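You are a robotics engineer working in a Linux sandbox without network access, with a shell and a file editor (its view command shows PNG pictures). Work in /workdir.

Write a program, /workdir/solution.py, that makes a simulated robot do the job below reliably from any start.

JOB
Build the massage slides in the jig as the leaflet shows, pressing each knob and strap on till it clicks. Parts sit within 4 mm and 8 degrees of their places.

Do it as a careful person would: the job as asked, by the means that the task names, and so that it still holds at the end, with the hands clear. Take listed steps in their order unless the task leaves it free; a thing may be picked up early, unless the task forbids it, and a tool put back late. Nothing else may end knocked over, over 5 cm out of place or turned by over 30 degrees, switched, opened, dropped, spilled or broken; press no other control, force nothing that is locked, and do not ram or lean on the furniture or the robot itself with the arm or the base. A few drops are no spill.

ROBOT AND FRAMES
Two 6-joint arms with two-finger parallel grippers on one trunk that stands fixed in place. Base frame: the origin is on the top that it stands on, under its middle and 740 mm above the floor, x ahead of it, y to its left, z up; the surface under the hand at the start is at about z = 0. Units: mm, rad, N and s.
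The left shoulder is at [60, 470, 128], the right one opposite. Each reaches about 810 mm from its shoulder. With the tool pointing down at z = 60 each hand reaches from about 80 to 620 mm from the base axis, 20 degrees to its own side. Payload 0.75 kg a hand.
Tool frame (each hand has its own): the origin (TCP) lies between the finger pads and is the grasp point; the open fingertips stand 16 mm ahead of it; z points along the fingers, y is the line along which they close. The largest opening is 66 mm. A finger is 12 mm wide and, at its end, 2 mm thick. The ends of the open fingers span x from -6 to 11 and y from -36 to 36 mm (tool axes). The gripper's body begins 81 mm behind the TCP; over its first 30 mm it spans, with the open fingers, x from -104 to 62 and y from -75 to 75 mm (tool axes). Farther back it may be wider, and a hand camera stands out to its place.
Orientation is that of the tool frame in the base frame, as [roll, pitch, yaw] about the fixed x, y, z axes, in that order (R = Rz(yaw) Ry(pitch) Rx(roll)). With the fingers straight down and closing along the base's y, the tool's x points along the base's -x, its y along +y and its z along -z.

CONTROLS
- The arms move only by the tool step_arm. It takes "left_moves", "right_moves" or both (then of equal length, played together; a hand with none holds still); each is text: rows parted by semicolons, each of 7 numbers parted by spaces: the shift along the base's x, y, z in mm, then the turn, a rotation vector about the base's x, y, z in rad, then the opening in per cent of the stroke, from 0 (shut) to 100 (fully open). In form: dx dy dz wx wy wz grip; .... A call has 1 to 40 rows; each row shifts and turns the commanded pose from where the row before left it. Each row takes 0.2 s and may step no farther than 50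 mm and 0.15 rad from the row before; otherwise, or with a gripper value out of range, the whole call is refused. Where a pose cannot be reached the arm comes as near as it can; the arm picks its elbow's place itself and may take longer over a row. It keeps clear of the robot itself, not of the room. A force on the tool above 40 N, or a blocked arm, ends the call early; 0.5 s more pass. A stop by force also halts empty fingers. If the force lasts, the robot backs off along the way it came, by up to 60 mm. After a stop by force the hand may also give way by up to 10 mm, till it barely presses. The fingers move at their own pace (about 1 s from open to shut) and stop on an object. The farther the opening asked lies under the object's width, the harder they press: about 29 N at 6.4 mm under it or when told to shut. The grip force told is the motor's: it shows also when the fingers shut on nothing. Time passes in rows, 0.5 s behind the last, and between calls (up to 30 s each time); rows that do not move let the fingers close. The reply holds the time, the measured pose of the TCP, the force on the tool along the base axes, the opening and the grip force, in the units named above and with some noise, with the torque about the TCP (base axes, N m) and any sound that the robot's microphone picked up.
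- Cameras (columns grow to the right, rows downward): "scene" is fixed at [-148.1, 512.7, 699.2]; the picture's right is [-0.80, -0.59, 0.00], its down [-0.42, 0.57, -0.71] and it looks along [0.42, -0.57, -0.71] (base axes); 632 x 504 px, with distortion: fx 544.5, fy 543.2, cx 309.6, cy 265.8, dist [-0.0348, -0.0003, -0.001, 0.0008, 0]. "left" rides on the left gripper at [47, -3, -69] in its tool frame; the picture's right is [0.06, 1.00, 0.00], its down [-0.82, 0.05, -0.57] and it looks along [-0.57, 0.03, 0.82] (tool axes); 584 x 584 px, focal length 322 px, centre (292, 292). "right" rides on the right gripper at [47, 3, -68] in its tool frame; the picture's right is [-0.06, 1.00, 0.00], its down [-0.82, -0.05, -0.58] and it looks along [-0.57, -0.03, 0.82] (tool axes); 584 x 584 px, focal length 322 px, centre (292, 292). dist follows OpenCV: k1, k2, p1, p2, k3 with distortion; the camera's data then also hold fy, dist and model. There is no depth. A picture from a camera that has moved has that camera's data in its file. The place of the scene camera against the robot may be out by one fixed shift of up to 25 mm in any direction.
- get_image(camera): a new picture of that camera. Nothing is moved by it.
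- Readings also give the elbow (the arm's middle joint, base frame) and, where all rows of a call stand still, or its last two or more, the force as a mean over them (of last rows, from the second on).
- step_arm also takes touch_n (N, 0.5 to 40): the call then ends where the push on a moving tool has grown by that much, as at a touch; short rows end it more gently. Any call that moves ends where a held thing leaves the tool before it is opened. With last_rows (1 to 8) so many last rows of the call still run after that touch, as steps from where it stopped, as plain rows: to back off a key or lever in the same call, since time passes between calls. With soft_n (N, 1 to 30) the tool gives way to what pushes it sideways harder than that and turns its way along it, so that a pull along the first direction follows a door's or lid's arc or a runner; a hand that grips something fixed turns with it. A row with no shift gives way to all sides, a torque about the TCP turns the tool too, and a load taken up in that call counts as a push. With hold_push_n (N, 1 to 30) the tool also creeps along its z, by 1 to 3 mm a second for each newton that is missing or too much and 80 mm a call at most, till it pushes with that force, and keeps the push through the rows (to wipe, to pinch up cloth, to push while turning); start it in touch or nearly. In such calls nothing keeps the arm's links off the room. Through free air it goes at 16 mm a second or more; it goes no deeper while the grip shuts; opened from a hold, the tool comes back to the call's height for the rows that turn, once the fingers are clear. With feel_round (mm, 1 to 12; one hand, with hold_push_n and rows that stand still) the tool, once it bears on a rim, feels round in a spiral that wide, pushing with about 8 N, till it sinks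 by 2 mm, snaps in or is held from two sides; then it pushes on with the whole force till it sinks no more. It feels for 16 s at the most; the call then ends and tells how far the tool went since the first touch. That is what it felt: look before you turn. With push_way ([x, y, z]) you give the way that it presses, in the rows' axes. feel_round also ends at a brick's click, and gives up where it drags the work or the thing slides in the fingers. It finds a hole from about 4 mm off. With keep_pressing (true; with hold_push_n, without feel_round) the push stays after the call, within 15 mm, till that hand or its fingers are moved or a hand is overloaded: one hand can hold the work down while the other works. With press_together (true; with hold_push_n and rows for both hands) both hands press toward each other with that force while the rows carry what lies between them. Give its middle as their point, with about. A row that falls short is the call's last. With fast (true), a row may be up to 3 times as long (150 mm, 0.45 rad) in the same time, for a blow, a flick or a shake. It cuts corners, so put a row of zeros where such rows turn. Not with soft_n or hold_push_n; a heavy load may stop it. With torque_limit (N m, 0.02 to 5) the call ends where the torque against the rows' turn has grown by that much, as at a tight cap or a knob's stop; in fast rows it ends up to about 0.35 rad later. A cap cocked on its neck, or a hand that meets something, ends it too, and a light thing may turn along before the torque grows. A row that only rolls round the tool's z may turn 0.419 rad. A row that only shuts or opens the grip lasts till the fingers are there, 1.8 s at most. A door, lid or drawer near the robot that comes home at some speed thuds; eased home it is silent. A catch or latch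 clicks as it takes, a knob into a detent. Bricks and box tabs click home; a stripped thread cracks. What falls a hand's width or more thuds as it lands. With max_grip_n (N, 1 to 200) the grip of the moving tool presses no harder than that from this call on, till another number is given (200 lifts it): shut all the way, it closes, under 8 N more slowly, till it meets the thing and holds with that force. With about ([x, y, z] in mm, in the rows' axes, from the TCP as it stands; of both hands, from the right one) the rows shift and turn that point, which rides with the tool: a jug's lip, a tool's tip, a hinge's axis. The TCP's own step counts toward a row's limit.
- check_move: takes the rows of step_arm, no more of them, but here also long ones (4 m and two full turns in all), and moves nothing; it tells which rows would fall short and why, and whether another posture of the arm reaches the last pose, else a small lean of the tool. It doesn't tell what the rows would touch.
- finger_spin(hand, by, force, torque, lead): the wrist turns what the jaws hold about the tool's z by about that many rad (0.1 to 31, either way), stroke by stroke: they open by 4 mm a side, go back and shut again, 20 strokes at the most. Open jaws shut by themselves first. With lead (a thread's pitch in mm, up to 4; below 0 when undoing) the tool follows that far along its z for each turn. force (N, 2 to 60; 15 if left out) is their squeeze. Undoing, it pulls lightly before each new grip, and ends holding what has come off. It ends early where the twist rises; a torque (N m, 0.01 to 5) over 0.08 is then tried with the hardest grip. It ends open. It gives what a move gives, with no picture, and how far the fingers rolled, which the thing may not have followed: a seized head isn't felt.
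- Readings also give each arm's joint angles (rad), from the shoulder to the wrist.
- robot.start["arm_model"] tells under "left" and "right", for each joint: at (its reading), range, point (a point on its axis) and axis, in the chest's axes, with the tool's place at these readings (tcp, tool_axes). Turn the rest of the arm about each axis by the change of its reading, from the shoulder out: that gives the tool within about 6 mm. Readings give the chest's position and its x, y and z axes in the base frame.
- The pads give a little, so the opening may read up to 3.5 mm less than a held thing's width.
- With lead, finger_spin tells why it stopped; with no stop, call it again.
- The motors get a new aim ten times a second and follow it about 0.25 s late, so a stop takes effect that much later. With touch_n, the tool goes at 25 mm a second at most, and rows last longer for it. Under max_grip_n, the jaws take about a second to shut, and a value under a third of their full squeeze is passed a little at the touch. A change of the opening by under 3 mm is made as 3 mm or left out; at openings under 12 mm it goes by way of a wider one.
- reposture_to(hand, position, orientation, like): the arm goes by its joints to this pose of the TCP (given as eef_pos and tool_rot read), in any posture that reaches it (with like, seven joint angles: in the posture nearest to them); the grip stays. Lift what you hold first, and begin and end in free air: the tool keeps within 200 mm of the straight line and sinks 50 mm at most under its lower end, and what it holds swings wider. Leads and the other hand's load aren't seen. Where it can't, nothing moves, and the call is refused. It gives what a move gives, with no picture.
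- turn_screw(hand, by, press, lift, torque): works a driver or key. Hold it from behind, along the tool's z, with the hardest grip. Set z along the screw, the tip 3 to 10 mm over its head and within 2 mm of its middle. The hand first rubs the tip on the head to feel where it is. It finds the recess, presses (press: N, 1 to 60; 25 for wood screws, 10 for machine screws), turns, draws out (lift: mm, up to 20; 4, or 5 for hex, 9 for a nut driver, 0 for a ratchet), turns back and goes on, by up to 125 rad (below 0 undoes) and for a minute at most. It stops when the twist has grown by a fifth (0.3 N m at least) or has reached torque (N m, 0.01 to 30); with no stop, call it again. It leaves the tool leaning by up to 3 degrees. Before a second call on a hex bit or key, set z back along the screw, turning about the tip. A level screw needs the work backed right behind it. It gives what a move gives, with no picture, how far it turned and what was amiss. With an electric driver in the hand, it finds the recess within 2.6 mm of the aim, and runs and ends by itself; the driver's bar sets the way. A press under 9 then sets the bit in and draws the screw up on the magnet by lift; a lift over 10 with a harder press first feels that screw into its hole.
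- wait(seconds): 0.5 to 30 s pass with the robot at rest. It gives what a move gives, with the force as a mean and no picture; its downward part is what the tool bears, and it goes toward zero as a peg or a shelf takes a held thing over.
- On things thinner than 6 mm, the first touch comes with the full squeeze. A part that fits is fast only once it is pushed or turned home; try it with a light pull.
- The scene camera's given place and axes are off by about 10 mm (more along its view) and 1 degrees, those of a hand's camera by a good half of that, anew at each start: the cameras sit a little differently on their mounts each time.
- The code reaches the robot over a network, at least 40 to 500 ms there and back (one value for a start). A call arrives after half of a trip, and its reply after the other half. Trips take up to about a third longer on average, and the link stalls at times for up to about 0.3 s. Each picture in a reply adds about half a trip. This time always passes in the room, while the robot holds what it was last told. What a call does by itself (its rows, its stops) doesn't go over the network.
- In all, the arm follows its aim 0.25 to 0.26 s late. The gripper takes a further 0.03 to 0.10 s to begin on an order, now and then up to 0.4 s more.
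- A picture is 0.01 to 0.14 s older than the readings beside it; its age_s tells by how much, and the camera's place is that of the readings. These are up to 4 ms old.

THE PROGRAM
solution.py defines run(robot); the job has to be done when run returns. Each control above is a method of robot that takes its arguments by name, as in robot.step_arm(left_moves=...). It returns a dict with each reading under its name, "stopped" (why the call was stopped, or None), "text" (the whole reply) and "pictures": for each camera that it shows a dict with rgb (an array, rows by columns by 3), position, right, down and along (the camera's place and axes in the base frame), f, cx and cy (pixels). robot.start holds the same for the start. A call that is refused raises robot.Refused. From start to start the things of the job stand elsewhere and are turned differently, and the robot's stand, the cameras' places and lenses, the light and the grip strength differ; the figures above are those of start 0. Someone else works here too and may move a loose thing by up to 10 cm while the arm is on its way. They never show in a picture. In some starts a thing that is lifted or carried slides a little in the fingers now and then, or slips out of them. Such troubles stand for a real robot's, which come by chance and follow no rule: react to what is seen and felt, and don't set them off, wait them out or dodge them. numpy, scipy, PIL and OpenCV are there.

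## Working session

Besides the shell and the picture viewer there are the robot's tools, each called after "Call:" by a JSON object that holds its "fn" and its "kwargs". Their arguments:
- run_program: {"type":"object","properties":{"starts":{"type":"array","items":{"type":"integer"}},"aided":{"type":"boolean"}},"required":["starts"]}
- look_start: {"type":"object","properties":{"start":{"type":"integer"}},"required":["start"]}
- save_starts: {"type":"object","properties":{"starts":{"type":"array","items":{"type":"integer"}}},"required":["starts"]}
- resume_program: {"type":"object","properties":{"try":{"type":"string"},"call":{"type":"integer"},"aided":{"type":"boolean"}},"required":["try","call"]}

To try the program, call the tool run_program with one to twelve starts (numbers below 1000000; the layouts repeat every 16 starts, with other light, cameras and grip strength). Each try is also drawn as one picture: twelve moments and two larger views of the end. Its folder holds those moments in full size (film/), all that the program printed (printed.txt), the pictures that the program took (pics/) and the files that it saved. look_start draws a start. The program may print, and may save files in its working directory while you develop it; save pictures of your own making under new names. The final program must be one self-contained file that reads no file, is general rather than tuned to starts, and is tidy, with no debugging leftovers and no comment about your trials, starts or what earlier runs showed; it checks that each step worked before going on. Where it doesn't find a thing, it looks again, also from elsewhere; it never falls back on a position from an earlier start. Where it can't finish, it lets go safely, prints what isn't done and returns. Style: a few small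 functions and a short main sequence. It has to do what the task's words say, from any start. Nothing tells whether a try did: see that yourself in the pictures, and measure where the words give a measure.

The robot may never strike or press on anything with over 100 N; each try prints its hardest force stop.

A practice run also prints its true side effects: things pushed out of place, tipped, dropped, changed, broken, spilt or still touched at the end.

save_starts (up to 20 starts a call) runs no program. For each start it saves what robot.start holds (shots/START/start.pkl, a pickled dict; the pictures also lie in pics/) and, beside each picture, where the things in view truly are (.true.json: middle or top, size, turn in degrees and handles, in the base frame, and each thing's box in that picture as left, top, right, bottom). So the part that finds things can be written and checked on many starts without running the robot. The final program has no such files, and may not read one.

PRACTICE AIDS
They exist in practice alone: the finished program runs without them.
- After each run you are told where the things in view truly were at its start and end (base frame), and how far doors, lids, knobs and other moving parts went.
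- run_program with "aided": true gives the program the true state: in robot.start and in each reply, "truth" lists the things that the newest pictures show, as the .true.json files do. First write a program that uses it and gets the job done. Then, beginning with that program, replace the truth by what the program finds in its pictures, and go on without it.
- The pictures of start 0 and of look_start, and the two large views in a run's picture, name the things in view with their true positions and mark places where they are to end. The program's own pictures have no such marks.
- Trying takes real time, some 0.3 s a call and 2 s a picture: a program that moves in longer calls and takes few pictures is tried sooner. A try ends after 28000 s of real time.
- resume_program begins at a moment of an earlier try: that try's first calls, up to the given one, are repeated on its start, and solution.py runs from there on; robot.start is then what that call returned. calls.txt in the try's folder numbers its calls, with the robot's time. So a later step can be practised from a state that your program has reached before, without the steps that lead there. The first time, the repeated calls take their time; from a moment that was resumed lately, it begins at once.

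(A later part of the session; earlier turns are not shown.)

```bash
cd /workdir/src; cat kin.py vis.py models.py
```

```text
from collections import namedtuple
from contextlib import suppress
from copy import copy
from itertools import product

import cv2
import numpy as np
from scipy import ndimage, optimize
from scipy.spatial.transform import Rotation

# ---------------------------------------------------------------- geometry (all of it also takes stacks of poses)

X, Y, Z = range(3)


def rot(axis, angle):
    R = np.zeros(np.shape(angle) + (3, 3))
    i, j = (axis + 1) % 3, (axis + 2) % 3
    R[..., axis, axis] = 1
    R[..., i, i] = R[..., j, j] = np.cos(angle)
    R[..., j, i], R[..., i, j] = np.sin(angle), -np.sin(angle)
    return R


def turn(vec):
    return Rotation.from_rotvec(vec).as_matrix()


def turn_of(R):
    return Rotation.from_matrix(R).as_rotvec()


def frame(p=(0, 0, 0), R=np.eye(3)):
    T = np.zeros(np.broadcast_shapes(np.shape(p)[:-1], np.shape(R)[:-2]) + (4, 4))
    T[..., :3, :3], T[..., :3, 3], T[..., 3, 3] = R, p, 1
    return T


def inv(T):
    return np.linalg.inv(T)


def apply(T, pts):
    return np.asarray(pts, float) @ np.swapaxes(T[..., :3, :3], -1, -2) + (T[:3, 3] if T.ndim == 2 else T[..., None, :3, 3])


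def nudge(x):
    return frame(x[..., :3], turn(x[..., 3:]))


def gap(A, B):
    """The shift and turn that lead from pose A to pose B, in A's axes."""
    D = inv(A) @ B
    return np.concatenate([D[..., :3, 3], turn_of(D[..., :3, :3])], -1)


def raised(T, height):
    return frame((0, 0, height)) @ T


def yaw_of(T):
    return np.arctan2(T[..., 1, 0], T[..., 0, 0])


def norm(v):
    return np.linalg.norm(v, axis=-1)


def tool_down(yaw, lean=0.0):
    """Fingers down; the camera looks toward `yaw`; a positive lean swings it toward the vertical."""
    return rot(Z, yaw) @ rot(Y, lean) @ np.diag([-1.0, 1.0, -1.0])


# ---------------------------------------------------------------- arm kinematics

UPPER_ARM, FOREARM, HAND = 305.9, 300.0, 199.7
SHOULDER = {'left': np.array([60.0, 470.0, 128.0]), 'right': np.array([60.0, -470.0, 128.0])}
WRIST_TO_TOOL = np.array([[0, 0, 1.0], [0, 1.0, 0], [-1.0, 0, 0]])


def forward(side, q):
    """Tool pose for joints (waist, upper-arm rise, elbow bend, forearm roll, wrist bend, wrist roll)."""
    upper = rot(Z, q[..., 0]) @ rot(Y, -q[..., 1])
    fore = upper @ rot(Y, q[..., 2])
    hand = fore @ rot(X, q[..., 3]) @ rot(Y, q[..., 4]) @ rot(X, q[..., 5])
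    return frame(SHOULDER[side] + UPPER_ARM * upper[..., 0] + FOREARM * fore[..., 0] + HAND * hand[..., 0],
                 hand @ WRIST_TO_TOOL)


def inverse(side, T):
    """Joints for a tool pose, with the elbow up; for a pose that is too far, those of the straight arm."""
    hand = T[..., :3, :3] @ WRIST_TO_TOOL.T
    d = T[..., :3, 3] - HAND * hand[..., 0] - SHOULDER[side]
    c = np.clip((norm(d) ** 2 - UPPER_ARM ** 2 - FOREARM ** 2) / (2 * UPPER_ARM * FOREARM), -1, 1)
    waist, bend = np.arctan2(d[..., 1], d[..., 0]), np.arccos(c)
    rise = np.arctan2(d[..., 2], norm(d[..., :2])) + np.arctan2(FOREARM * np.sin(bend), UPPER_ARM + FOREARM * c)
    W = rot(Y, rise - bend) @ rot(Z, -waist) @ hand
    return np.stack([waist, rise, bend, np.arctan2(W[..., 1, 0], -W[..., 2, 0]),
                     np.arccos(np.clip(W[..., 0, 0], -1, 1)), np.arctan2(W[..., 0, 1], W[..., 0, 2])], -1)


# ---------------------------------------------------------------- pictures and model fitting

BRIGHT, DARK, WARM = (1 / 3, 1 / 3, 1 / 3), (-1 / 3, -1 / 3, -1 / 3), (1, 0, -1)
ANY_CHANGE = np.eye(3) - 0.2
TONES = {       # conditions on a pixel's shares of red, green and blue, on its brightness and on that around it
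    'tan': lambda r, g, b, v, around: [(r - b - 0.27) / 0.1, (g - 0.75) / 0.08, (r - g - 0.05) / 0.05],
    'dark': lambda r, g, b, v, around: [(85 - v) / 20, (0.35 - abs(r - b)) / 0.1],
    'red': lambda r, g, b, v, around: [(r - g - 0.6) / 0.2, (0.25 - g + b) / 0.1],
    'green': lambda r, g, b, v, around: [(g - r - 0.3) / 0.15],
    'white': lambda r, g, b, v, around: [(0.04 - b + r) / 0.04, (0.2 - r + b) / 0.05, (v - 120) / 25, (v - around) / 4],
    'tray': lambda r, g, b, v, around: [(b - r - 0.06) / 0.04, (0.4 - b + r) / 0.1, (v - 75) / 15, (175 - v) / 15]}
Fit = namedtuple('Fit', 'pose share count weight shot')


class Shot:
    """A hand camera's picture, balanced so that the table looks grey, with the camera's pose in the base frame."""

    def __init__(self, pic, arm, q):
        self.arm, self.q, self.opening, self.raw = arm, q, arm.opening, pic['rgb']
        self.f, self.centre = pic['f'], np.array([pic['cx'], pic['cy']]) - 0.5
        self.develop()

    def develop(self):
        """Apply what is known by now about the arm and its camera."""
        self.tool = self.arm.true_pose(self.q)
        self.pose = self.tool @ self.arm.mount
        self.free = np.ones(self.raw.shape[:2], np.uint8)
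        for s in (-1, 1):
            corners = self.pixels(self.tool, finger_points(self.opening, s)).astype(np.int32)
            cv2.fillConvexPoly(self.free, cv2.convexHull(corners), 0)
        self.free = cv2.erode(self.free, np.ones((7, 7), np.uint8), borderValue=0)
        self.rgb = self.raw / np.float32(self.arm.white)
        self.rgb *= 185 / np.percentile(self.rgb[self.free > 0][::7].mean(1), 80)

    def without(self, shapes):
        """The same picture with some (solid, pose) left out."""
        other = copy(self)
        hidden = sum((solid.mask(self, T) for solid, T in shapes), np.zeros_like(self.free))
        other.free = self.free * (cv2.dilate(hidden, np.ones((7, 7), np.uint8)) == 0)
        return other

    def tone(self, name):
        """How far each pixel is of that tone, from -1 to 1; 0 where the fingers are in the way."""
        rgb = cv2.GaussianBlur(self.rgb, (0, 0), 1.0)
        v = rgb.mean(2)
        around = ndimage.uniform_filter(v, int(28 * self.f / self.pose[2, 3]))
        conditions = TONES[name](*np.moveaxis(rgb, 2, 0) / (v + 8), v, around)
        return (np.clip(np.min(conditions, 0), -1, 1) * self.free).astype(np.float32)

    def pixels(self, T, pts):
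        """Pixels of points given in the frame T."""
        p = apply(inv(self.pose) @ T, pts)
        return np.clip(p[..., :2] / np.maximum(p[..., 2:], 1.0) * self.f + self.centre, -3e3, 3e3)

    def at(self, image, uv, border=cv2.BORDER_REPLICATE):
        uv = uv.astype(np.float32)
        return cv2.remap(image, uv[..., 0], uv[..., 1], cv2.INTER_LINEAR, borderMode=border)

    def sees(self, uv):
        u, v = np.moveaxis(np.rint(uv).astype(int).clip(0, np.array(self.free.shape[::-1]) - 1), -1, 0)
        return self.free[v, u] > 0

    def on_plane(self, uv, z):
        ray = self.pose[:3, :3] @ np.r_[(np.asarray(uv) - self.centre) / self.f, 1]
        return self.pose[:3, 3] + ray * (z - self.pose[2, 3]) / min(ray[2], -1e-3)

    def from_above(self, image, z, xs, ys):
        """The image as it would lie on the level z, on a grid of x (rows) and y (columns)."""
        pts = np.stack(np.broadcast_arrays(xs[:, None], ys[None], z), -1)
        return self.at(image, self.pixels(np.eye(4), pts), cv2.BORDER_CONSTANT)


class Solid:
    """A closed surface, given as a grid of points that wraps round in both directions."""

    def __init__(self, grid, spacing=2.5):
        self.grid = g = np.asarray(grid, float)
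        self.quads = np.stack([g, np.roll(g, -1, 0), np.roll(g, (-1, -1), (0, 1)), np.roll(g, -1, 1)], 2)
        self.normals = np.cross(self.quads[:, :, 2] - self.quads[:, :, 0], self.quads[:, :, 3] - self.quads[:, :, 1])
        self.spacing = spacing

    def mask(self, shot, T):
        mask = np.zeros(shot.free.shape, np.uint8)
        for quad in (shot.pixels(T, self.quads[norm(self.normals) > 1e-6]) * 8).astype(np.int32):
            cv2.fillConvexPoly(mask, quad, 1, shift=3)
        return mask

    def contour(self, shot, T):
        """Points and tangents of the outline as seen, running so that the inside is on the first side."""
        eye = (inv(T) @ shot.pose)[:3, 3]
        front = ((eye - self.quads.mean(2)) * self.normals).sum(2) > 1e-9
        a, b = [], []
        for axis in (0, 1):
            edge = front != np.roll(front, 1, axis)
            a.append(self.grid[edge])
            b.append(np.roll(self.grid, -1, 1 - axis)[edge])
        a, b = np.vstack(a), np.vstack(b)
        pts, tangents = along_segments(a, b, self.spacing)
        uv, normal = image_normals(shot, T, pts, tangents)
        mask = self.mask(shot, T)
        first, second = (shot.at(mask, (uv + s * normal)[None])[0] > 0 for s in (-2, 2))
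        keep = first != second
        return pts[keep], (tangents * np.where(first, 1, -1)[:, None])[keep]


def along_segments(a, b, spacing):
    count = np.ceil(np.linalg.norm(b - a, axis=1) / spacing - 0.05).astype(int)
    i = np.repeat(np.arange(len(a)), count)
    t = (np.arange(len(i)) - np.repeat(np.cumsum(count) - count, count) + 0.5) / count[i]
    d = (b - a)[i]
    return a[i] + t[:, None] * d, d / np.linalg.norm(d, axis=1)[:, None]


def along_loop(loop, spacing):
    return along_segments(loop, np.roll(loop, -1, 0), spacing)


def image_normals(shot, T, pts, tangents):
    """Pixels and unit normals; the normals point outward for a loop that runs anticlockwise as seen."""
    uv = shot.pixels(T, pts)
    d = shot.pixels(T, pts + 0.1 * tangents) - uv
    return uv, np.c_[-d[:, 1], d[:, 0]] / (np.linalg.norm(d, axis=1)[:, None] + 1e-9)


def find_marks(shot, T, pts, tangents, weights, is_line, reach):
    """Look across each model point for a dark line, or for an edge where the weighted colour falls outward.

    With a matrix of weights, any change of colour counts as an edge."""
    uv, normal = image_normals(shot, T, pts, tangents)
    seen = shot.sees(uv - 3 * normal) & shot.sees(uv + 3 * normal)
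    pts, uv, normal = pts[seen], uv[seen], normal[seen]
    if not len(pts):
        return pts, uv, normal, np.zeros(0, bool)
    step = np.arange(-reach - 4, reach + 4.1, 0.5)
    line = uv[:, None] + step[None, :, None] * normal[:, None]
    side = (normal[:, ::-1] * [1, -1])[:, None]
    rgb = sum(shot.at(shot.rgb, line + k * side) for k in (-1, 0, 1)) / 3
    level = ndimage.maximum_filter1d(rgb.mean(2), 11, axis=1) + 10
    tone = rgb @ np.float32(weights)
    slope = ndimage.gaussian_filter1d(tone, 2.0, axis=1, order=2 if is_line else 1)
    signal = (norm(slope) if slope.ndim == 3 else slope if is_line else -slope) / level
    if is_line:
        before, after = (np.roll(tone, k, 1) - tone for k in (-6, 6))
        signal *= ndimage.maximum_filter1d(np.minimum(before, after) > 0.35 * np.maximum(before, after), 3, axis=1)
    weak = 0.0015 if is_line else 0.008
    signal = (signal * shot.sees(line))[:, 7:-7]
    i = np.clip((signal * (1 - 0.4 * (step[7:-7] / reach) ** 2)).argmax(1), 1, signal.shape[1] - 2)
    rows = np.arange(len(pts))
    for _ in range(2):
        i = np.clip(i + np.sign(signal[rows, i + 1] - signal[rows, i - 1]).astype(int)
                    * (np.maximum(signal[rows, i + 1], signal[rows, i - 1]) > signal[rows, i]), 1, signal.shape[1] - 2)
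    a, b, c = (signal[rows, i + k] for k in (-1, 0, 1))
    shift = step[7:-7][i] + 0.25 * np.clip((a - c) / np.minimum(a - 2 * b + c, -1e-9), -1, 1)
    return pts, uv + shift[:, None] * normal, normal, (b >= a) & (b >= c) & (b > weak)


def fit(shot, T, marks, leeway, reaches, axes=np.eye(3)):
    """Refine the pose T of a model. `leeway` holds the spread allowed in shift along and turn about `axes`.

    Gives the pose, the share of the visible marks that agree with it, how many do, and how firmly they fix it."""
    start = T
    root = np.kron(np.eye(2), T[:3, :3].T @ axes) / leeway
    stiff = root @ root.T
    for reach in reaches:
        found = [find_marks(shot, T, *m, reach) for m in marks(shot, T) if len(m[0])]
        if sum(f[3].sum() for f in found) < 6:
            return Fit(start, 0.0, 0, None, shot)
        pts, goal, normal, ok = (np.concatenate(x) for x in zip(*found))
        for scale in reach * np.array([0.6, 0.35, 0.2, 0.15]):
            C = inv(shot.pose) @ T
            p = apply(C, pts)
            miss = ((goal - shot.pixels(T, pts)) * normal).sum(1)
            g = np.c_[normal, -(normal * p[:, :2]).sum(1) / p[:, 2]] * shot.f / p[:, 2:] @ C[:3, :3]
            J = np.c_[g, np.cross(pts, g)]
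            w = ok / (1 + (miss / (scale + 0.2)) ** 2) ** 2 / (1 + reach / 4) ** 2
            weight = J.T @ (w[:, None] * J) + stiff
            T = T @ nudge(np.linalg.solve(weight, J.T @ (w * miss) - stiff @ gap(start, T)))
    good = ok & (abs(miss) < np.maximum(1.2, 0.7 * shot.f / p[:, 2]))
    return Fit(T, good.mean(), int(good.sum()), weight, shot)


def search(shots, probes, near, spread, yaws, cell, count=1):
    """Slide and turn a pattern over the table. `probes` holds (tone, points on one level, weight).

    Gives the best few (score, pose); a pattern that is wholly in view and right scores 1."""
    half = int(max(norm(pts[:, :2]).max() for _, pts, _ in probes) / cell) + 1
    steps = cell * np.arange(-half - spread // cell, half + spread // cell + 1)
    tones = {name: [np.dstack([s.tone(name), s.free]) for s in shots] for name in {p[0] for p in probes}}
    views = [sum(s.from_above(tone, pts[0, 2], near[0] + steps, near[1] + steps) for s, tone in zip(shots, tones[name]))
             for name, pts, _ in probes]
    views = [view[..., 0] / np.maximum(view[..., 1], 1) for view in views]
    scores = np.zeros((len(yaws), len(steps) - 2 * half, len(steps) - 2 * half), np.float32)
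    for (k, yaw), (view, (_, pts, weight)) in product(enumerate(yaws), zip(views, probes)):
        kernel = np.zeros((2 * half + 1,) * 2, np.float32)
        np.add.at(kernel, tuple((np.rint(pts @ rot(Z, yaw).T / cell).astype(int) + half).T[:2]), weight / len(pts))
        scores[k] += cv2.matchTemplate(view, kernel, cv2.TM_CCORR)
    scores /= sum(abs(p[2]) for p in probes)
    best, found = scores.max(0), []
    for _ in range(count):
        i, j = np.unravel_index(best.argmax(), best.shape)
        place = (near[0] + steps[half + i], near[1] + steps[half + j], 0)
        found.append((float(best[i, j]), frame(place, rot(Z, yaws[scores[:, i, j].argmax()]))))
        best[np.hypot(*np.ogrid[-i:len(best) - i, -j:len(best) - j]) < half] = -1
    return found


# ---------------------------------------------------------------- the parts

MIRROR = {'right': 1, 'left': -1}

# A right sole, seen from above with the toe toward +y; its origin lies in its top face.
SOLE_HEIGHT = 22.0
PEGS = [(0, -94.5, 'red'), (0, -58.5, 'green'), (-4, -24.5, 'white'), (4, 8.5, 'green'),
        (-17, 42.5, 'red'), (17, 42.5, 'green'), (-16, 83.5, 'red'), (18, 79.5, 'white')]
RING_RADIUS = {'red': 13.86, 'green': 11.6, 'white': 9.86}
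SLOT_X, SLOT_Y, SLOT_HALF = 36.45, 40.5, (2.47, 20.45)
SEAM = np.array([
    (0, -118.5), (9.9, -117.9), (19, -113.9), (24.8, -105.9), (28, -96.4), (28.9, -86.5), (28.2, -76.5),
    (27.2, -66.6), (26.5, -56.6), (26.1, -46.6), (27.1, -36.7), (28.3, -26.8), (29.7, -16.9), (32, -7.2),
    (34.9, 2.4), (37.9, 11.9), (41, 21.4), (42.6, 31.3), (42.9, 41.2), (43.1, 51.2), (42.6, 61.2), (41.4, 71.1),
    (39.4, 80.9), (36.3, 90.4), (31.5, 99.2), (25.2, 106.9), (17.3, 112.9), (8, 116.4), (-1.9, 117.4),
    (-11.9, 116.8), (-21.3, 113.6), (-29.3, 107.7), (-35.3, 99.7), (-39.3, 90.6), (-41.7, 80.9), (-42.9, 71),
    (-43.4, 61), (-43.2, 51), (-42.8, 41), (-42.1, 31.1), (-40.2, 21.3), (-36.9, 11.9), (-33.6, 2.5), (-30.3, -7),
    (-27.9, -16.7), (-26.6, -26.6), (-25.8, -36.5), (-25.1, -46.5), (-25.6, -56.5), (-26.7, -66.4),
    (-27.9, -76.3), (-28.4, -86.3), (-27.7, -96.3), (-24.7, -105.8), (-19, -113.8), (-9.9, -117.8)])


def sole_loop(foot, grow=0.0, z=0.0):
    """The printed seam of a sole, anticlockwise, moved outward by `grow`."""
    p = (SEAM * [MIRROR[foot], 1])[::MIRROR[foot]]
    d = np.roll(p, -1, 0) - np.roll(p, 1, 0)
    p = p + grow * d[:, ::-1] * [1, -1] / np.linalg.norm(d, axis=1)[:, None]
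    return np.c_[p, np.full(len(p), z)]


def box_loop(x, y, half, z=0.0):
    return np.array([(x + a * half[0], y + b * half[1], z) for a, b in ((-1, -1), (1, -1), (1, 1), (-1, 1))])


def circle(x, y, radius, count=28):
    a = np.arange(count) * 2 * np.pi / count
    return (np.c_[x + radius * np.cos(a), y + radius * np.sin(a), 0 * a], np.c_[-np.sin(a), np.cos(a), 0 * a])


def joined(parts):
    return tuple(np.vstack(x) for x in zip(*parts))


def moved(pts, x=0.0, y=0.0, z=0.0):
    return np.asarray(pts, float) + (x, y, z)


# The jig; its origin lies in the middle of the board's top, and its axes are those of the soles in it.
JIG_HEIGHT, JIG_HALF, POCKET_X = 10.0, (124.6, 134.0), 55.4
RIMS = [Solid([moved(sole_loop(foot, grow, z), POCKET_X * MIRROR[foot])
               for grow, z in ((4.2, 0), (4.2, 6.6), (10.2, 6.6), (10.2, 0))], 5) for foot in MIRROR]


def both_pockets(grow, z):
    return np.vstack([moved(sole_loop(foot, grow, z), POCKET_X * MIRROR[foot]) for foot in MIRROR])


JIG_PROBES = [('dark', both_pockets(7.2, 15), 2), ('dark', both_pockets(-8, 10), -1), ('tan', both_pockets(-12, 10), 1),
              ('tan', along_loop(box_loop(0, 0, (140, 150)), 10)[0], -1)]


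def far_side(shot, T, pts, tangents):
    far = np.cross(pts - (inv(T) @ shot.pose)[:3, 3], tangents)[:, 2] > 0
    return pts[far], tangents[far]


def jig_marks(shot, T, rough=False):
    board = far_side(shot, T, *along_loop(box_loop(0, -0.6, JIG_HALF), 8))
    return [(*rim.contour(shot, T), DARK, False) for rim in RIMS] + [(*board, WARM, False)]


# The leaflet stands on its lower edge and leans back; its origin lies under the middle of that edge.
LEAFLET_FACE = frame(R=rot(X, np.radians(60)))
LEAFLET_PROBES = [('tan', apply(LEAFLET_FACE, [(x + dx, up, 0) for x in xs for dx in dxs]), weight)
                  for up, xs, dxs, weight in ((70, (-150, -50, 50, 150), (-25, -10, 10, 25), 1),
                                              (200, (-150, -50, 50, 150), (-25, -10, 10, 25), 1),
                                              (70, (-200, -100, 0, 100, 200, -250, 250), (0,), -0.8),
                                              (200, (-200, -100, 0, 100, 200, -250, 250), (0,), -0.8),
                                              (140, (-150, -50, 50, 150), (-25, 0, 25), -0.4))]


def leaflet_marks(shot, T):
    a = [(x, 14, 0) for x in range(-200, 201, 100)] + [(-200, up, 0) for up in (14, 144, 275)]
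    b = [(x, 275, 0) for x in range(-200, 201, 100)] + [(200, up, 0) for up in (14, 144, 275)]
    return [(*along_segments(apply(LEAFLET_FACE, a), apply(LEAFLET_FACE, b), 8), BRIGHT, True)]
```

```bash
cd /workdir/src; cat arm.py kinds.py calib.py
```

```text
# ---------------------------------------------------------------- the arms

FULL_OPENING = 66.0
JOINT_LOW = np.array([-1.58, 0.25, 0.3, -2.9, 0.3, -2.93])      # the waist is counted outward, away from the trunk
JOINT_HIGH = np.array([2.9, 3.0, 2.8, 2.9, 2.1, 2.93])
JOINT_STIFFNESS = 1000 * np.array([150.0, 350, 450, 60, 80, 60])


class Trouble(Exception):
    """A step did not work."""


def persist(action, *arguments):
    """Try an action with one argument after the other, until it goes without trouble."""
    for argument in arguments[:-1]:
        with suppress(Trouble):
            return action(argument)
    return action(arguments[-1])


def pose_in(reply, side):
    roll, pitch, yaw = reply[side + '_tool_rot']
    return frame(reply[side + '_eef_pos'], rot(Z, yaw) @ rot(Y, pitch) @ rot(X, roll))


def camera_in(pic):
    u, _, v = np.linalg.svd(np.array([pic['right'], pic['down'], pic['along']]).T)
    return frame(pic['position'], u @ v)


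def finger_points(opening, s):
    """Corners of one finger in the tool frame: its tip first, then points along its long edges."""
    p = np.array([(8.1, 0, 16), (-1.7, 0, 16), (8.1, 1.5, 16), (-15.9, 3.9, -24), (14, 15.1, -14),
                  (-24, 6, -47), (19, 5.5, -40), (20, 29, -44), (-24, 60, -47), (17, 45, -30)], float)
    return (p + [0, opening / 2, 0]) * [1, s, 1]


def finger_marks(opening):
    edges = []
    for s in (-1, 1):
        near, far, outer, far_base, outer_base = finger_points(opening, s)[:5]
        a, b = np.array([far_base, far, outer]), np.array([far, near, outer + 0.6 * (outer_base - outer)])
        edges.append(along_segments(*(b, a)[::s], 1.0))
    return lambda shot, T: [(*joined(edges), DARK, False)]


class Arm:
    """One arm. Poses given to it and taken from it are true ones: the errors of its readings are allowed for."""

    def __init__(self, robot, side):
        self.robot, self.side = robot, side
        self.errors = np.zeros(12)      # six joint offsets, then a shift and turn of the tool
        self.shoulder_way = 0.0         # the direction in which the shoulder last turned
        self.sightings, self.white, self.grip, self.heard = [], np.ones(3), FULL_OPENING, ''
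        self.read(robot.start)
        self.take_aim()
        self.mount = self.stated_mount = inv(pose_in(robot.start, side)) @ camera_in(robot.start['pictures'][side])

    def read(self, reply):
        self.reply = reply
        self.q = inverse(self.side, pose_in(reply, self.side))
        self.opening = reply[self.side + '_grip_width']
        self.force = np.array(reply[self.side + '_contact_force'])

    def take_aim(self):
        """Make the pose that was last read the commanded one, which is not known at the start and after a stop."""
        self.aim, self.sag = self.q.copy(), np.zeros(6)
        position, orientation, like = (self.reply[self.side + key] for key in ('_eef_pos', '_tool_rot', '_joint angles'))
        try:
            self.read(self.robot.reposture_to(hand=self.side, position=position, orientation=orientation, like=like))
            self.adrift = False
        except self.robot.Refused:
            self.adrift = True

    @property
    def clicked(self):
        return self.heard.rfind('snap') > self.heard.rfind('pop')

    def true_pose(self, q, errors=None):
        errors = self.errors if errors is None else errors
        return forward(self.side, q + errors[:6]) @ nudge(errors[6:])

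    @property
    def pose(self):
        return self.true_pose(self.q)

    def joints(self, T):
        """Joint readings that put the tool at T."""
        return inverse(self.side, T @ inv(nudge(self.errors[6:]))) - self.errors[:6]

    def slack(self, T):
        """How far the joints stay from their limits at T; below 0 it is out of reach."""
        q = self.joints(T) * (-MIRROR[self.side], 1, 1, 1, 1, 1)
        return np.minimum(q - JOINT_LOW, JOINT_HIGH - q).min(-1)

    def resting_band(self, q):
        """Middle and half width of the range in which each joint comes to rest, counted from its aim."""
        lever = (UPPER_ARM * np.cos(q[1]) + FOREARM * np.cos(q[1] - q[2])) / 1000
        middle = np.array([0, 0.009 - 0.067 * lever, 0.002, 0, 0, 0])
        half = np.array([0.0015, 0.001 + 0.04 * lever, 0.005, 0.0015, 0.003, 0.0015])
        return middle + self.sag, half

    def send(self, aims, hold=1, **options):
        """Command a series of joint aims, by rows that keep within the robot's limits. False if it was stopped."""
        grip = 100 * self.grip / FULL_OPENING
        rows, last = [], self.aim
        for aim in aims:
            a, b = forward(self.side, last), forward(self.side, aim)
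            n = int(max(norm(b[:3, 3] - a[:3, 3]) / 30, abs(aim - last).sum() / 0.14, abs(aim - last)[:3].sum() / 0.07)) + 1
            for b in forward(self.side, np.linspace(last, aim, n + 1)[1:]):
                rows.append([*(b[:3, 3] - a[:3, 3]), *turn_of(b[:3, :3] @ a[:3, :3].T), grip])
                a = b
            last = aim
        rows += [[0] * 6 + [grip]] * hold
        self.aim = last
        for i in range(0, len(rows), 40):
            text = '; '.join(' '.join('%.6f' % v for v in row) for row in rows[i:i + 40])
            reply = self.robot.step_arm(**{self.side + '_moves': text}, **options)
            JOINTS(self, reply, aims, len(rows), options)
            self.read(reply)
            self.heard += reply['text']
            if reply['stopped'] or options or 'out of reach' in reply['text']:
                self.aim, self.adrift = self.q.copy(), True
                if not reply['stopped']:
                    self.take_aim()
                return False
        return True

    def follow(self, path, learn=True):
        """Run through joint positions, aiming past each by what gravity and friction will hold back."""
        aims, last, aim = [], self.q, self.aim
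        for q in path:
            middle, half = self.resting_band(q)
            way = np.where(abs(q - last) > 0.0007, np.sign(q - last), 0)
            aim = np.where(way != 0, q - middle + way * half, np.clip(aim, q - middle - half, q - middle + half))
            aims.append(aim)
            last, self.shoulder_way = q, way[1] or self.shoulder_way
        done = self.send(aims)
        if done and learn:
            self.sag += 0.8 * np.where(way != 0, self.q - last, 0).clip(-0.02, 0.02)
        return done

    def steer(self, T, point=(2.5, 0, 16)):
        """Joints for a small move to T. The shoulder has the most friction: rather than turn it back or by very
        little, the tool is tilted slightly about a point of its own."""
        def tilted(angle):
            about = frame(apply(T, point), rot(Z, q[0]))
            return self.joints(about @ frame(R=rot(Y, angle)) @ inv(about) @ T)

        q = self.joints(T)
        if abs(q[1] - self.q[1]) > 0.015 or (q[1] - self.q[1]) * self.shoulder_way > 0.004:
            return q
        angle = 0.01 * (self.q[1] - q[1]) / (tilted(0.01)[1] - q[1])
        return tilted(angle) if abs(angle) < 0.02 else q

    def line(self, A, B, step=20):
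        """Joint positions on the straight way from A to B."""
        shift, swing = B[:3, 3] - A[:3, 3], turn_of(B[:3, :3] @ A[:3, :3].T)
        t = np.linspace(0, 1, int(max(norm(shift) / step, norm(swing) / 0.1)) + 2)[1:, None]
        return self.joints(frame(A[:3, 3] + shift * t, turn(swing * t) @ A[:3, :3]))

    def arc(self, A, B):
        """Joint positions on an even way of the joints from A to B, with the tool kept from dipping."""
        a, b = self.joints(A), self.joints(B)
        q = np.linspace(a, b, int(max(abs(b - a).sum() / 0.13, abs(b - a)[:3].sum() / 0.06)) + 2)[1:]
        T = self.true_pose(q)
        T[:, 2, 3] = np.linspace(A[2, 3], B[2, 3], len(q) + 1)[1:]
        return np.where(self.slack(T)[:, None] > 0, self.joints(T), q)

    def run(self, path, within):
        """Follow a path through free air and settle at its end."""
        goal = self.true_pose(path[-1])
        if self.slack(goal) < -0.08:
            raise Trouble('the %s arm cannot reach its goal' % self.side)
        for _ in range(7):
            if not self.follow(path):
                raise Trouble('the %s arm was stopped' % self.side)
            if norm(gap(self.pose, goal)[:3]) <= within:
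                return
            path = [self.steer(goal)]

    def move(self, T, within=4.0):
        self.run(self.line(self.pose, T), within)

    def push(self, force):
        """Press down harder by that force, by aiming each joint as far as it will give."""
        lever = (forward(self.side, self.q + 1e-4 * np.eye(6)) - forward(self.side, self.q))[:, 2, 3] / 1e-4
        return self.send([self.aim - force * lever / JOINT_STIFFNESS], hold=2)

    def relax(self):
        """Stop pressing, and stay in place."""
        self.follow([self.q], learn=False)

        self.grip = opening
        self.send([], hold=4)

    def look(self):
        pic = self.robot.get_image(camera=self.side)['pictures'][self.side]
        return Shot(pic, self, inverse(self.side, camera_in(pic) @ inv(self.stated_mount)))

    def learn_camera(self, shots):
        """Find where the camera sits against the open fingers, and what the table's colour looks like to it."""
        pixels = np.vstack([s.raw[:200:4, ::4].reshape(-1, 3) for s in shots]).astype(float)
        level = pixels.mean(1)
        table = (np.ptp(pixels, axis=1) < 0.3 * level) & (level > 0.75 * np.percentile(level, 90))
        self.white = np.median(pixels[table], 0) / 180
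        shot = shots[0]
        shot.rgb, shot.free[3:-3, 3:-3] = np.max([s.rgb for s in shots], 0), 1
        found = fit(shot, shot.tool, finger_marks(shot.opening), [10] * 3 + [0.008] * 3, (60, 45, 45, 30, 20, 10, 5, 3, 2))
        if found.share < 0.7:
            raise Trouble('the %s camera does not show its fingers' % self.side)
        self.mount = inv(found.pose) @ shot.pose
        for shot in shots:
            shot.develop()


# A Rest holds poses in which a loose part may lie on a level, the pattern that they show, and the turns to try.
# A Grip is a tool pose in the part's frame, with the width held, the opening to come with, a cost, the axis along
# which the part is squashed by it (if any), whether the part can be put in its place by it, and the cosine of the
# largest angle by which the tool may lean in it.
# A Kind tells how many of a part there are, how it looks (solid, marks, rests; the grid to search on, the share of
# marks that must agree, how far a fit may turn it), what room it takes (bounds, balls) and how it is handled
# (symmetries, grips, the heights over its place from which to look, and the one at which it begins to go in).
Rest = namedtuple('Rest', 'poses probes yaws')
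Grip = namedtuple('Grip', 'pose width opening cost squashes final steep', defaults=(None, True, 0.5))
Kind = namedtuple('Kind', 'name count solid marks rests cell least sway bounds balls symmetries grips hovers entry',
                  defaults=(None,) * 5)


def turns(count, span=2 * np.pi):
    return np.arange(count) * span / count


def fingertips_at(point, R):
    return frame(point, R) @ frame((-2.5, 0, -16))


def sole_kind(foot):
    slots = joined([along_loop(box_loop(s * SLOT_X, SLOT_Y, SLOT_HALF), 2.5) for s in (-1, 1)])
    rings = joined([circle(x * MIRROR[foot], y, RING_RADIUS[colour]) for x, y, colour in PEGS])
    lines = joined([along_loop(sole_loop(foot), 3), rings])
    edge = along_loop(sole_loop(foot, 2.7, -1), 3)

    def marks(shot, T, rough=False):
        if rough:
            return [(*far_side(shot, T, *edge), WARM, False), (*slots, DARK, False)]
        return [(*lines, BRIGHT, True), (*slots, DARK, False)]

    probes = [('tan', sole_loop(foot, -4), 2), ('tan', sole_loop(foot, 14), -2), ('tan', slots[0] * (0.97, 1, 1), -0.5),
              ('tan', rings[0], 0.5)]
    grips = [Grip(fingertips_at((0.5 * MIRROR[foot], -42, -12 + 5 * abs(lean)), tool_down(way * np.pi / 2, lean)),
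                  57.5, FULL_OPENING, 6 * abs(lean) + 0.5 * (way < 0), X) for way in (1, -1) for lean in (0, -0.25, -0.5)]
    balls = [(x, y, -10, r) for x, y, r in ((0, -105, 16), (-18, -85, 13), (18, -85, 13), (0, -30, 13), (-33, 25, 13),
                                            (33, 25, 13), (-33, 75, 13), (33, 75, 13), (0, 108, 13))]
    rest = Rest([frame((0, 0, SOLE_HEIGHT))], [(t, moved(p, z=SOLE_HEIGHT), w) for t, p, w in probes], turns(72))
    solid = Solid([sole_loop(foot, 2.8, z) * (width, 1, 1) for width, z in ((0, 0), (1, 0), (1, -SOLE_HEIGHT), (0, -SOLE_HEIGHT))])
    return Kind(foot + ' sole', 1, solid, marks, [rest], 4, 0.7, 0.1, ((-46, -121, -22), (46, 121, 0)), balls,
                frame()[None], grips, (70, 14), 7)


def knob_kind(colour, count, radius, height):
    dome = np.linspace(0, np.pi / 2, 5)
    profile = [(0, 0), (radius - 0.8, 0), (radius, 0.8),
               *zip(radius * np.cos(dome) ** 1.1, height * (0.63 + 0.37 * np.sin(dome) ** 1.1))]
    solid = Solid([moved(circle(0, 0, r, 20)[0], z=z) for r, z in profile], radius / 8)
    hole, around = circle(0, 0, 3.2, 60)

    def marks(shot, T, rough=False):
        """The outline, and the hole if it shows. Seen steeply, a coloured wall mirrors the ground and hides its foot."""
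        steepness = (inv(T) @ shot.pose)[2, 3] / norm(shot.pose[:3, 3] - T[:3, 3])
        pts, tangents = solid.contour(shot, T)
        shows = (pts[:, 2] > 2) | (steepness < 0.925 or colour == 'white')
        return [(pts[shows], tangents[shows], ANY_CHANGE, False)] + [(hole, -around, DARK, False)] * int(steepness < -0.4)

    probes = [(colour, moved(circle(0, 0, 0.55 * radius)[0], z=0.8 * height), 1),
              (colour, moved(circle(0, 0, radius + 6)[0], z=0.5 * height), -1)]
    on_its_side = frame((0, 0, radius), rot(Z, turns(12)) @ rot(Y, np.pi / 2)) @ frame((0, 0, -height / 2))
    rest = Rest([frame(), frame((0, 0, height), rot(X, np.pi)), *on_its_side], probes, [0])
    grips = [Grip(fingertips_at((0, 0, 3.5 + 5 * abs(lean)), tool_down(0, lean)), 2 * radius, 2 * radius + 13,
                  25 * lean ** 2) for lean in (0, -0.2, -0.4)]
    grips += [Grip(fingertips_at((0, 0, z), tool_down(0, lean)) @ frame((0, 0, deep)), 2 * radius, 2 * radius + 13, 1,
                   final=False) for lean, z, deep in ((-0.92, 6, 0), (0.62, 5.5, 0), (np.pi / 2, 5.5, 4), (-np.pi / 2, 5.5, 4),
                                                      (np.pi - 0.92, 6, 2), (np.pi + 0.62, 6, 2), (np.pi, 8, 0))]
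    return Kind(colour + ' knob', count, solid, marks, [rest], 2, 0.55, 1e-4,
                ((-radius + 1, -radius + 1, 0), (radius - 1, radius - 1, height)), [(0, 0, height / 2, radius)],
                frame(R=rot(Z, turns(24))), grips, (28, 12), 7)


# A strap as it stands in a sole: its tabs reach down from the origin, which lies in the sole's top face.
TAB_LENGTH, STRAP_HALF, STRAP_TOP = 13.0, 25.8, 56.0
ARCH = np.array([(37.3, 0), (37.0, 12.9), (36.0, 23.0), (34.1, 31.3), (31.4, 37.8), (28.2, 43.1), (24.4, 47.0),
                 (20.3, 49.9), (15.3, 52.0), (9.1, 53.3), (0, 53.7)])
ARCH = np.vstack([ARCH, ARCH[-2::-1] * (-1, 1)])


def strap_kind():
    d = np.gradient(ARCH, axis=0)
    outward = d[:, ::-1] * (1, -1) / norm(d)[:, None]
    tab = [(36.5, z, 1, 0, thick, wide) for z, thick, wide in ((-13, 0, 0), (-13, 1.6, 19), (-11.5, 1.9, 19.35), (0, 1.9, 19.35))]
    cuts = (tab + [(*p, *n, 2.3, STRAP_HALF) for p, n in zip(ARCH, outward)]
            + [(-x, z, -1, 0, thick, wide) for x, z, _, _, thick, wide in tab[::-1]])
    solid = Solid([[(x + i * thick * nx, j * wide, z + i * thick * nz) for i, j in ((1, 1), (1, -1), (-1, -1), (-1, 1))]
                   for x, z, nx, nz, thick, wide in cuts])

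    def wall(grow, y):
        p = np.vstack([ARCH + grow * outward] + [[(s * (36.5 + grow), z)] for s in (-1, 1) for z in (-10, -4, 6)])
        return np.insert(p, 1, y, axis=1)

    def across(x, z, half):
        return np.array([(s * x, y, z) for s in (-1, 1) for y in np.linspace(-half, half, 7)])

    lying = frame((0, 22, STRAP_HALF), rot(X, np.pi / 2))
    standing, overturned = frame((0, 0, TAB_LENGTH)), frame((0, 0, STRAP_TOP), rot(X, np.pi))
    mouth = np.array([(x, 0, z) for x in (-15, 0, 15) for z in (-25, -10, 5, 20)])
    upright = ([(across(x, z, 20), 1) for x, z in ((36, -6), (36, 25), (22, 50), (7, 54))]
               + [(along_loop(box_loop(0, 0, (55, 42), z), 10)[0], -1.5) for z in (-13, 50)])
    shows = [(lying, [(wall(0, y), 1) for y in (-20, 0, 22)] + [(wall(16, y), -0.8) for y in (-26, 26)]
              + [(moved(mouth, y=y), -0.5) for y in (-26, 26)], turns(36)),
             (standing, upright, turns(18, np.pi)), (overturned, upright, turns(18, np.pi))]
    rests = [Rest([T], [('dark', apply(T, p), w) for p, w in probes], yaws) for T, probes, yaws in shows]

    grips = [Grip(fingertips_at((0, 0, 44 + 5 * abs(lean)), tool_down(0, lean)), 2 * STRAP_HALF, FULL_OPENING,
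                  12 * lean ** 2, Y) for lean in (0, -0.2, -0.4)]
    edge_on = rot(X, -np.pi / 2)
    for i, way, lean in product((1, 3, 6, 10, 14, 17, 19), (1, -1), (0, -0.35, -0.7)):
        along = np.arctan2(-d[i, 1] * way, d[i, 0] * way)
        pose = fingertips_at((ARCH[i, 0], 18, ARCH[i, 1]), edge_on @ tool_down(along, lean)) @ frame((0, 0, 7))
        grips.append(Grip(pose, 4.6, 30, 1 + 2 * abs(lean), final=False, steep=0.7))
    for (way, z), side, lean in product(((-1, 2), (1, 12)), (-1, 1), (-0.9, -0.75, 0.6, 0.75)):
        R = edge_on @ tool_down(way * np.sign(lean) * np.pi / 2, lean)
        grips.append(Grip(fingertips_at((37.1 * side, 11, z), R), 4.6, 24, 1, final=False))
    balls = [(x, y, z, 12) for x, z in ((-33, -1), (33, -1), (-23, 40), (23, 40)) for y in (-14, 14)]
    return Kind('strap', 2, solid, lambda shot, T, rough=False: [(*solid.contour(shot, T), DARK, False)], rests, 3, 0.87, 0.015,
                ((-40, -26, -TAB_LENGTH), (40, 26, STRAP_TOP)), balls, frame(R=rot(Z, turns(2))), grips, (32, 18), TAB_LENGTH)


def tray_kind(half=(104, 56), floor=4.0):
    probes = [('tray', along_loop(box_loop(0, 0, np.add(half, grow), floor), 6)[0], weight)
              for grow, weight in ((-9, 1), (9, -1))]
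    edge = along_loop(box_loop(0, 0, half, 2), 5)
    return Kind('tray', 2, slab((-half[0], -half[1], -floor), (*half, 0)),
                lambda shot, T, rough=False: [(*far_side(shot, T, *edge), DARK, False)],
                [Rest([frame((0, 0, floor))], probes, turns(36, np.pi))], 5, 0.5, 0.01, ((-half[0], -half[1], -floor), (*half, 0)))


def slab(low, high):
    middle, half = np.add(low, high) / 2, np.subtract(high, low) / 2
    return Solid([box_loop(*middle[:2], half[:2] * k, z) for k, z in ((0, low[2]), (1, low[2]), (1, high[2]), (0, high[2]))])


SLOTS = [slab((x - SLOT_HALF[0], SLOT_Y - SLOT_HALF[1], -1), (x + SLOT_HALF[0], SLOT_Y + SLOT_HALF[1], 0))
         for x in (-SLOT_X, SLOT_X)]
ARM_FOOT = Solid([moved(circle(0, 0, r, 8)[0], z=z) for r, z in ((0, 0), (115, 0), (115, 25), (70, 30), (70, 150), (0, 150))])
SOLES = {foot: sole_kind(foot) for foot in MIRROR}
KNOBS = {'red': knob_kind('red', 6, 11.8, 16.3), 'green': knob_kind('green', 6, 9.85, 14.6),
         'white': knob_kind('white', 4, 8.15, 14.1)}
STRAP, TRAY = strap_kind(), tray_kind()
JIG = Kind('jig', 1, None, jig_marks, None, 5, 0.6, 0.02, ((-125, -135, -10), (125, 135, 7)))
LEAFLET = Kind('leaflet', 1, slab((-215, 0, -2), (215, 305, 0)), None, None, 5, 0.7, 0, ((-215, -150, -220), (215, 310, 0)))


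def refit(shot, kind, T, shift=8.0):
    """The pose of a resting part that is thought to lie about at T."""
    reach = float(np.clip(shift * shot.f / norm(shot.pose[:3, 3] - T[:3, 3]), 4, 25))
    spin, rise = 0.1, 2 + 60 * kind.sway if kind.sway > 1e-3 else 0.2
    rough = fit(shot, T, lambda s, P: kind.marks(s, P, True), (shift, shift, min(rise, 1.5), 1e-3, 1e-3, spin),
                (reach, reach, reach / 2, 4))
    return fit(shot, rough.pose, kind.marks, (shift, shift, rise, kind.sway, kind.sway, spin), (5, 4, 3, 2))


def agrees(found, kind):
    return found.share > kind.least and found.count > 25


def likelihood(found):
    """A fit's merit against others in the same place; in doubt, a part is taken to be upright."""
    return found.share + found.count / 150 + 0.25 * (found.pose[2, 2] > 0.5)


def spot(shot, kind, near, spread, level=0.0):
    """Fits of the parts of a kind that a picture shows around a place, the best first."""
    found = []
    for rest in kind.rests:
        probes = [(tone, moved(pts, z=level), weight) for tone, pts, weight in rest.probes]
        found += [max((refit(shot, kind, raised(T, level) @ pose) for pose in rest.poses), key=likelihood)
                  for score, T in search([shot], probes, near, spread, rest.yaws, kind.cell, kind.count) if score > 0.4]
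    return sorted((f for f in found if agrees(f, kind)), key=likelihood, reverse=True)


# ---------------------------------------------------------------- what the readings are out by

ERROR_SPREAD = np.array([0.03] * 6 + [1.0] * 3 + [0.008] * 3)
Sighting = namedtuple('Sighting', 'q seen weight level')


def note(shot, kind, T, level=np.nan):
    """Keep a good fit for the calibration: of the jig, or of a loose flat thing whose height `level` is known."""
    found = fit(shot, T, kind.marks, [15] * 3 + [0.06] * 3, (4, 3, 2))
    if found.share > 0.7 and found.count > 170:
        blur = 4 * inv(found.weight) + np.diag([0.5] * 3 + [0.003] * 3) ** 2
        shot.arm.sightings.append(Sighting(shot.q, inv(shot.pose) @ found.pose, blur, level))


def calibrate(arms, jig):
    """Set the arms' errors so that all sightings agree. Gives the jig's pose."""
    sets = []
    for arm in arms:
        if arm.sightings:
            q, seen, blur, level = map(np.array, zip(*arm.sightings))
            loose = np.isfinite(level)
            blur[loose] += np.diag([1e6, 1e6, 0, 0, 0, 1e3])
            sets.append((arm, q, arm.mount @ seen, np.linalg.cholesky(inv(blur)), loose, np.where(loose, level, 0)))

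    def jig_at(x):
        return frame((x[0], x[1], JIG_HEIGHT), rot(Z, x[2]))

    def misfit(x):
        out = []
        for (arm, q, seen, weight, loose, level), errors in zip(sets, x[3:].reshape(-1, 12)):
            T = arm.true_pose(q, errors) @ seen
            flat = frame(np.c_[T[:, :2, 3], level], rot(Z, yaw_of(T)))
            out += [np.einsum('ni,nij->nj', gap(T, np.where(loose[:, None, None], flat, jig_at(x))), weight).ravel(),
                    errors / ERROR_SPREAD]
        return np.concatenate(out)

    start = np.r_[jig[:2, 3], yaw_of(jig), np.ravel([s[0].errors for s in sets])]
    x = optimize.least_squares(misfit, start, loss='soft_l1', f_scale=2.0, x_scale='jac', max_nfev=25).x
    for (arm, *_), errors in zip(sets, x[3:].reshape(-1, 12)):
        arm.errors = errors
    LOG('  calibration', len(misfit(x)) // 6, abs(misfit(x)).max(), misfit(x).std())
    return jig_at(x)
```

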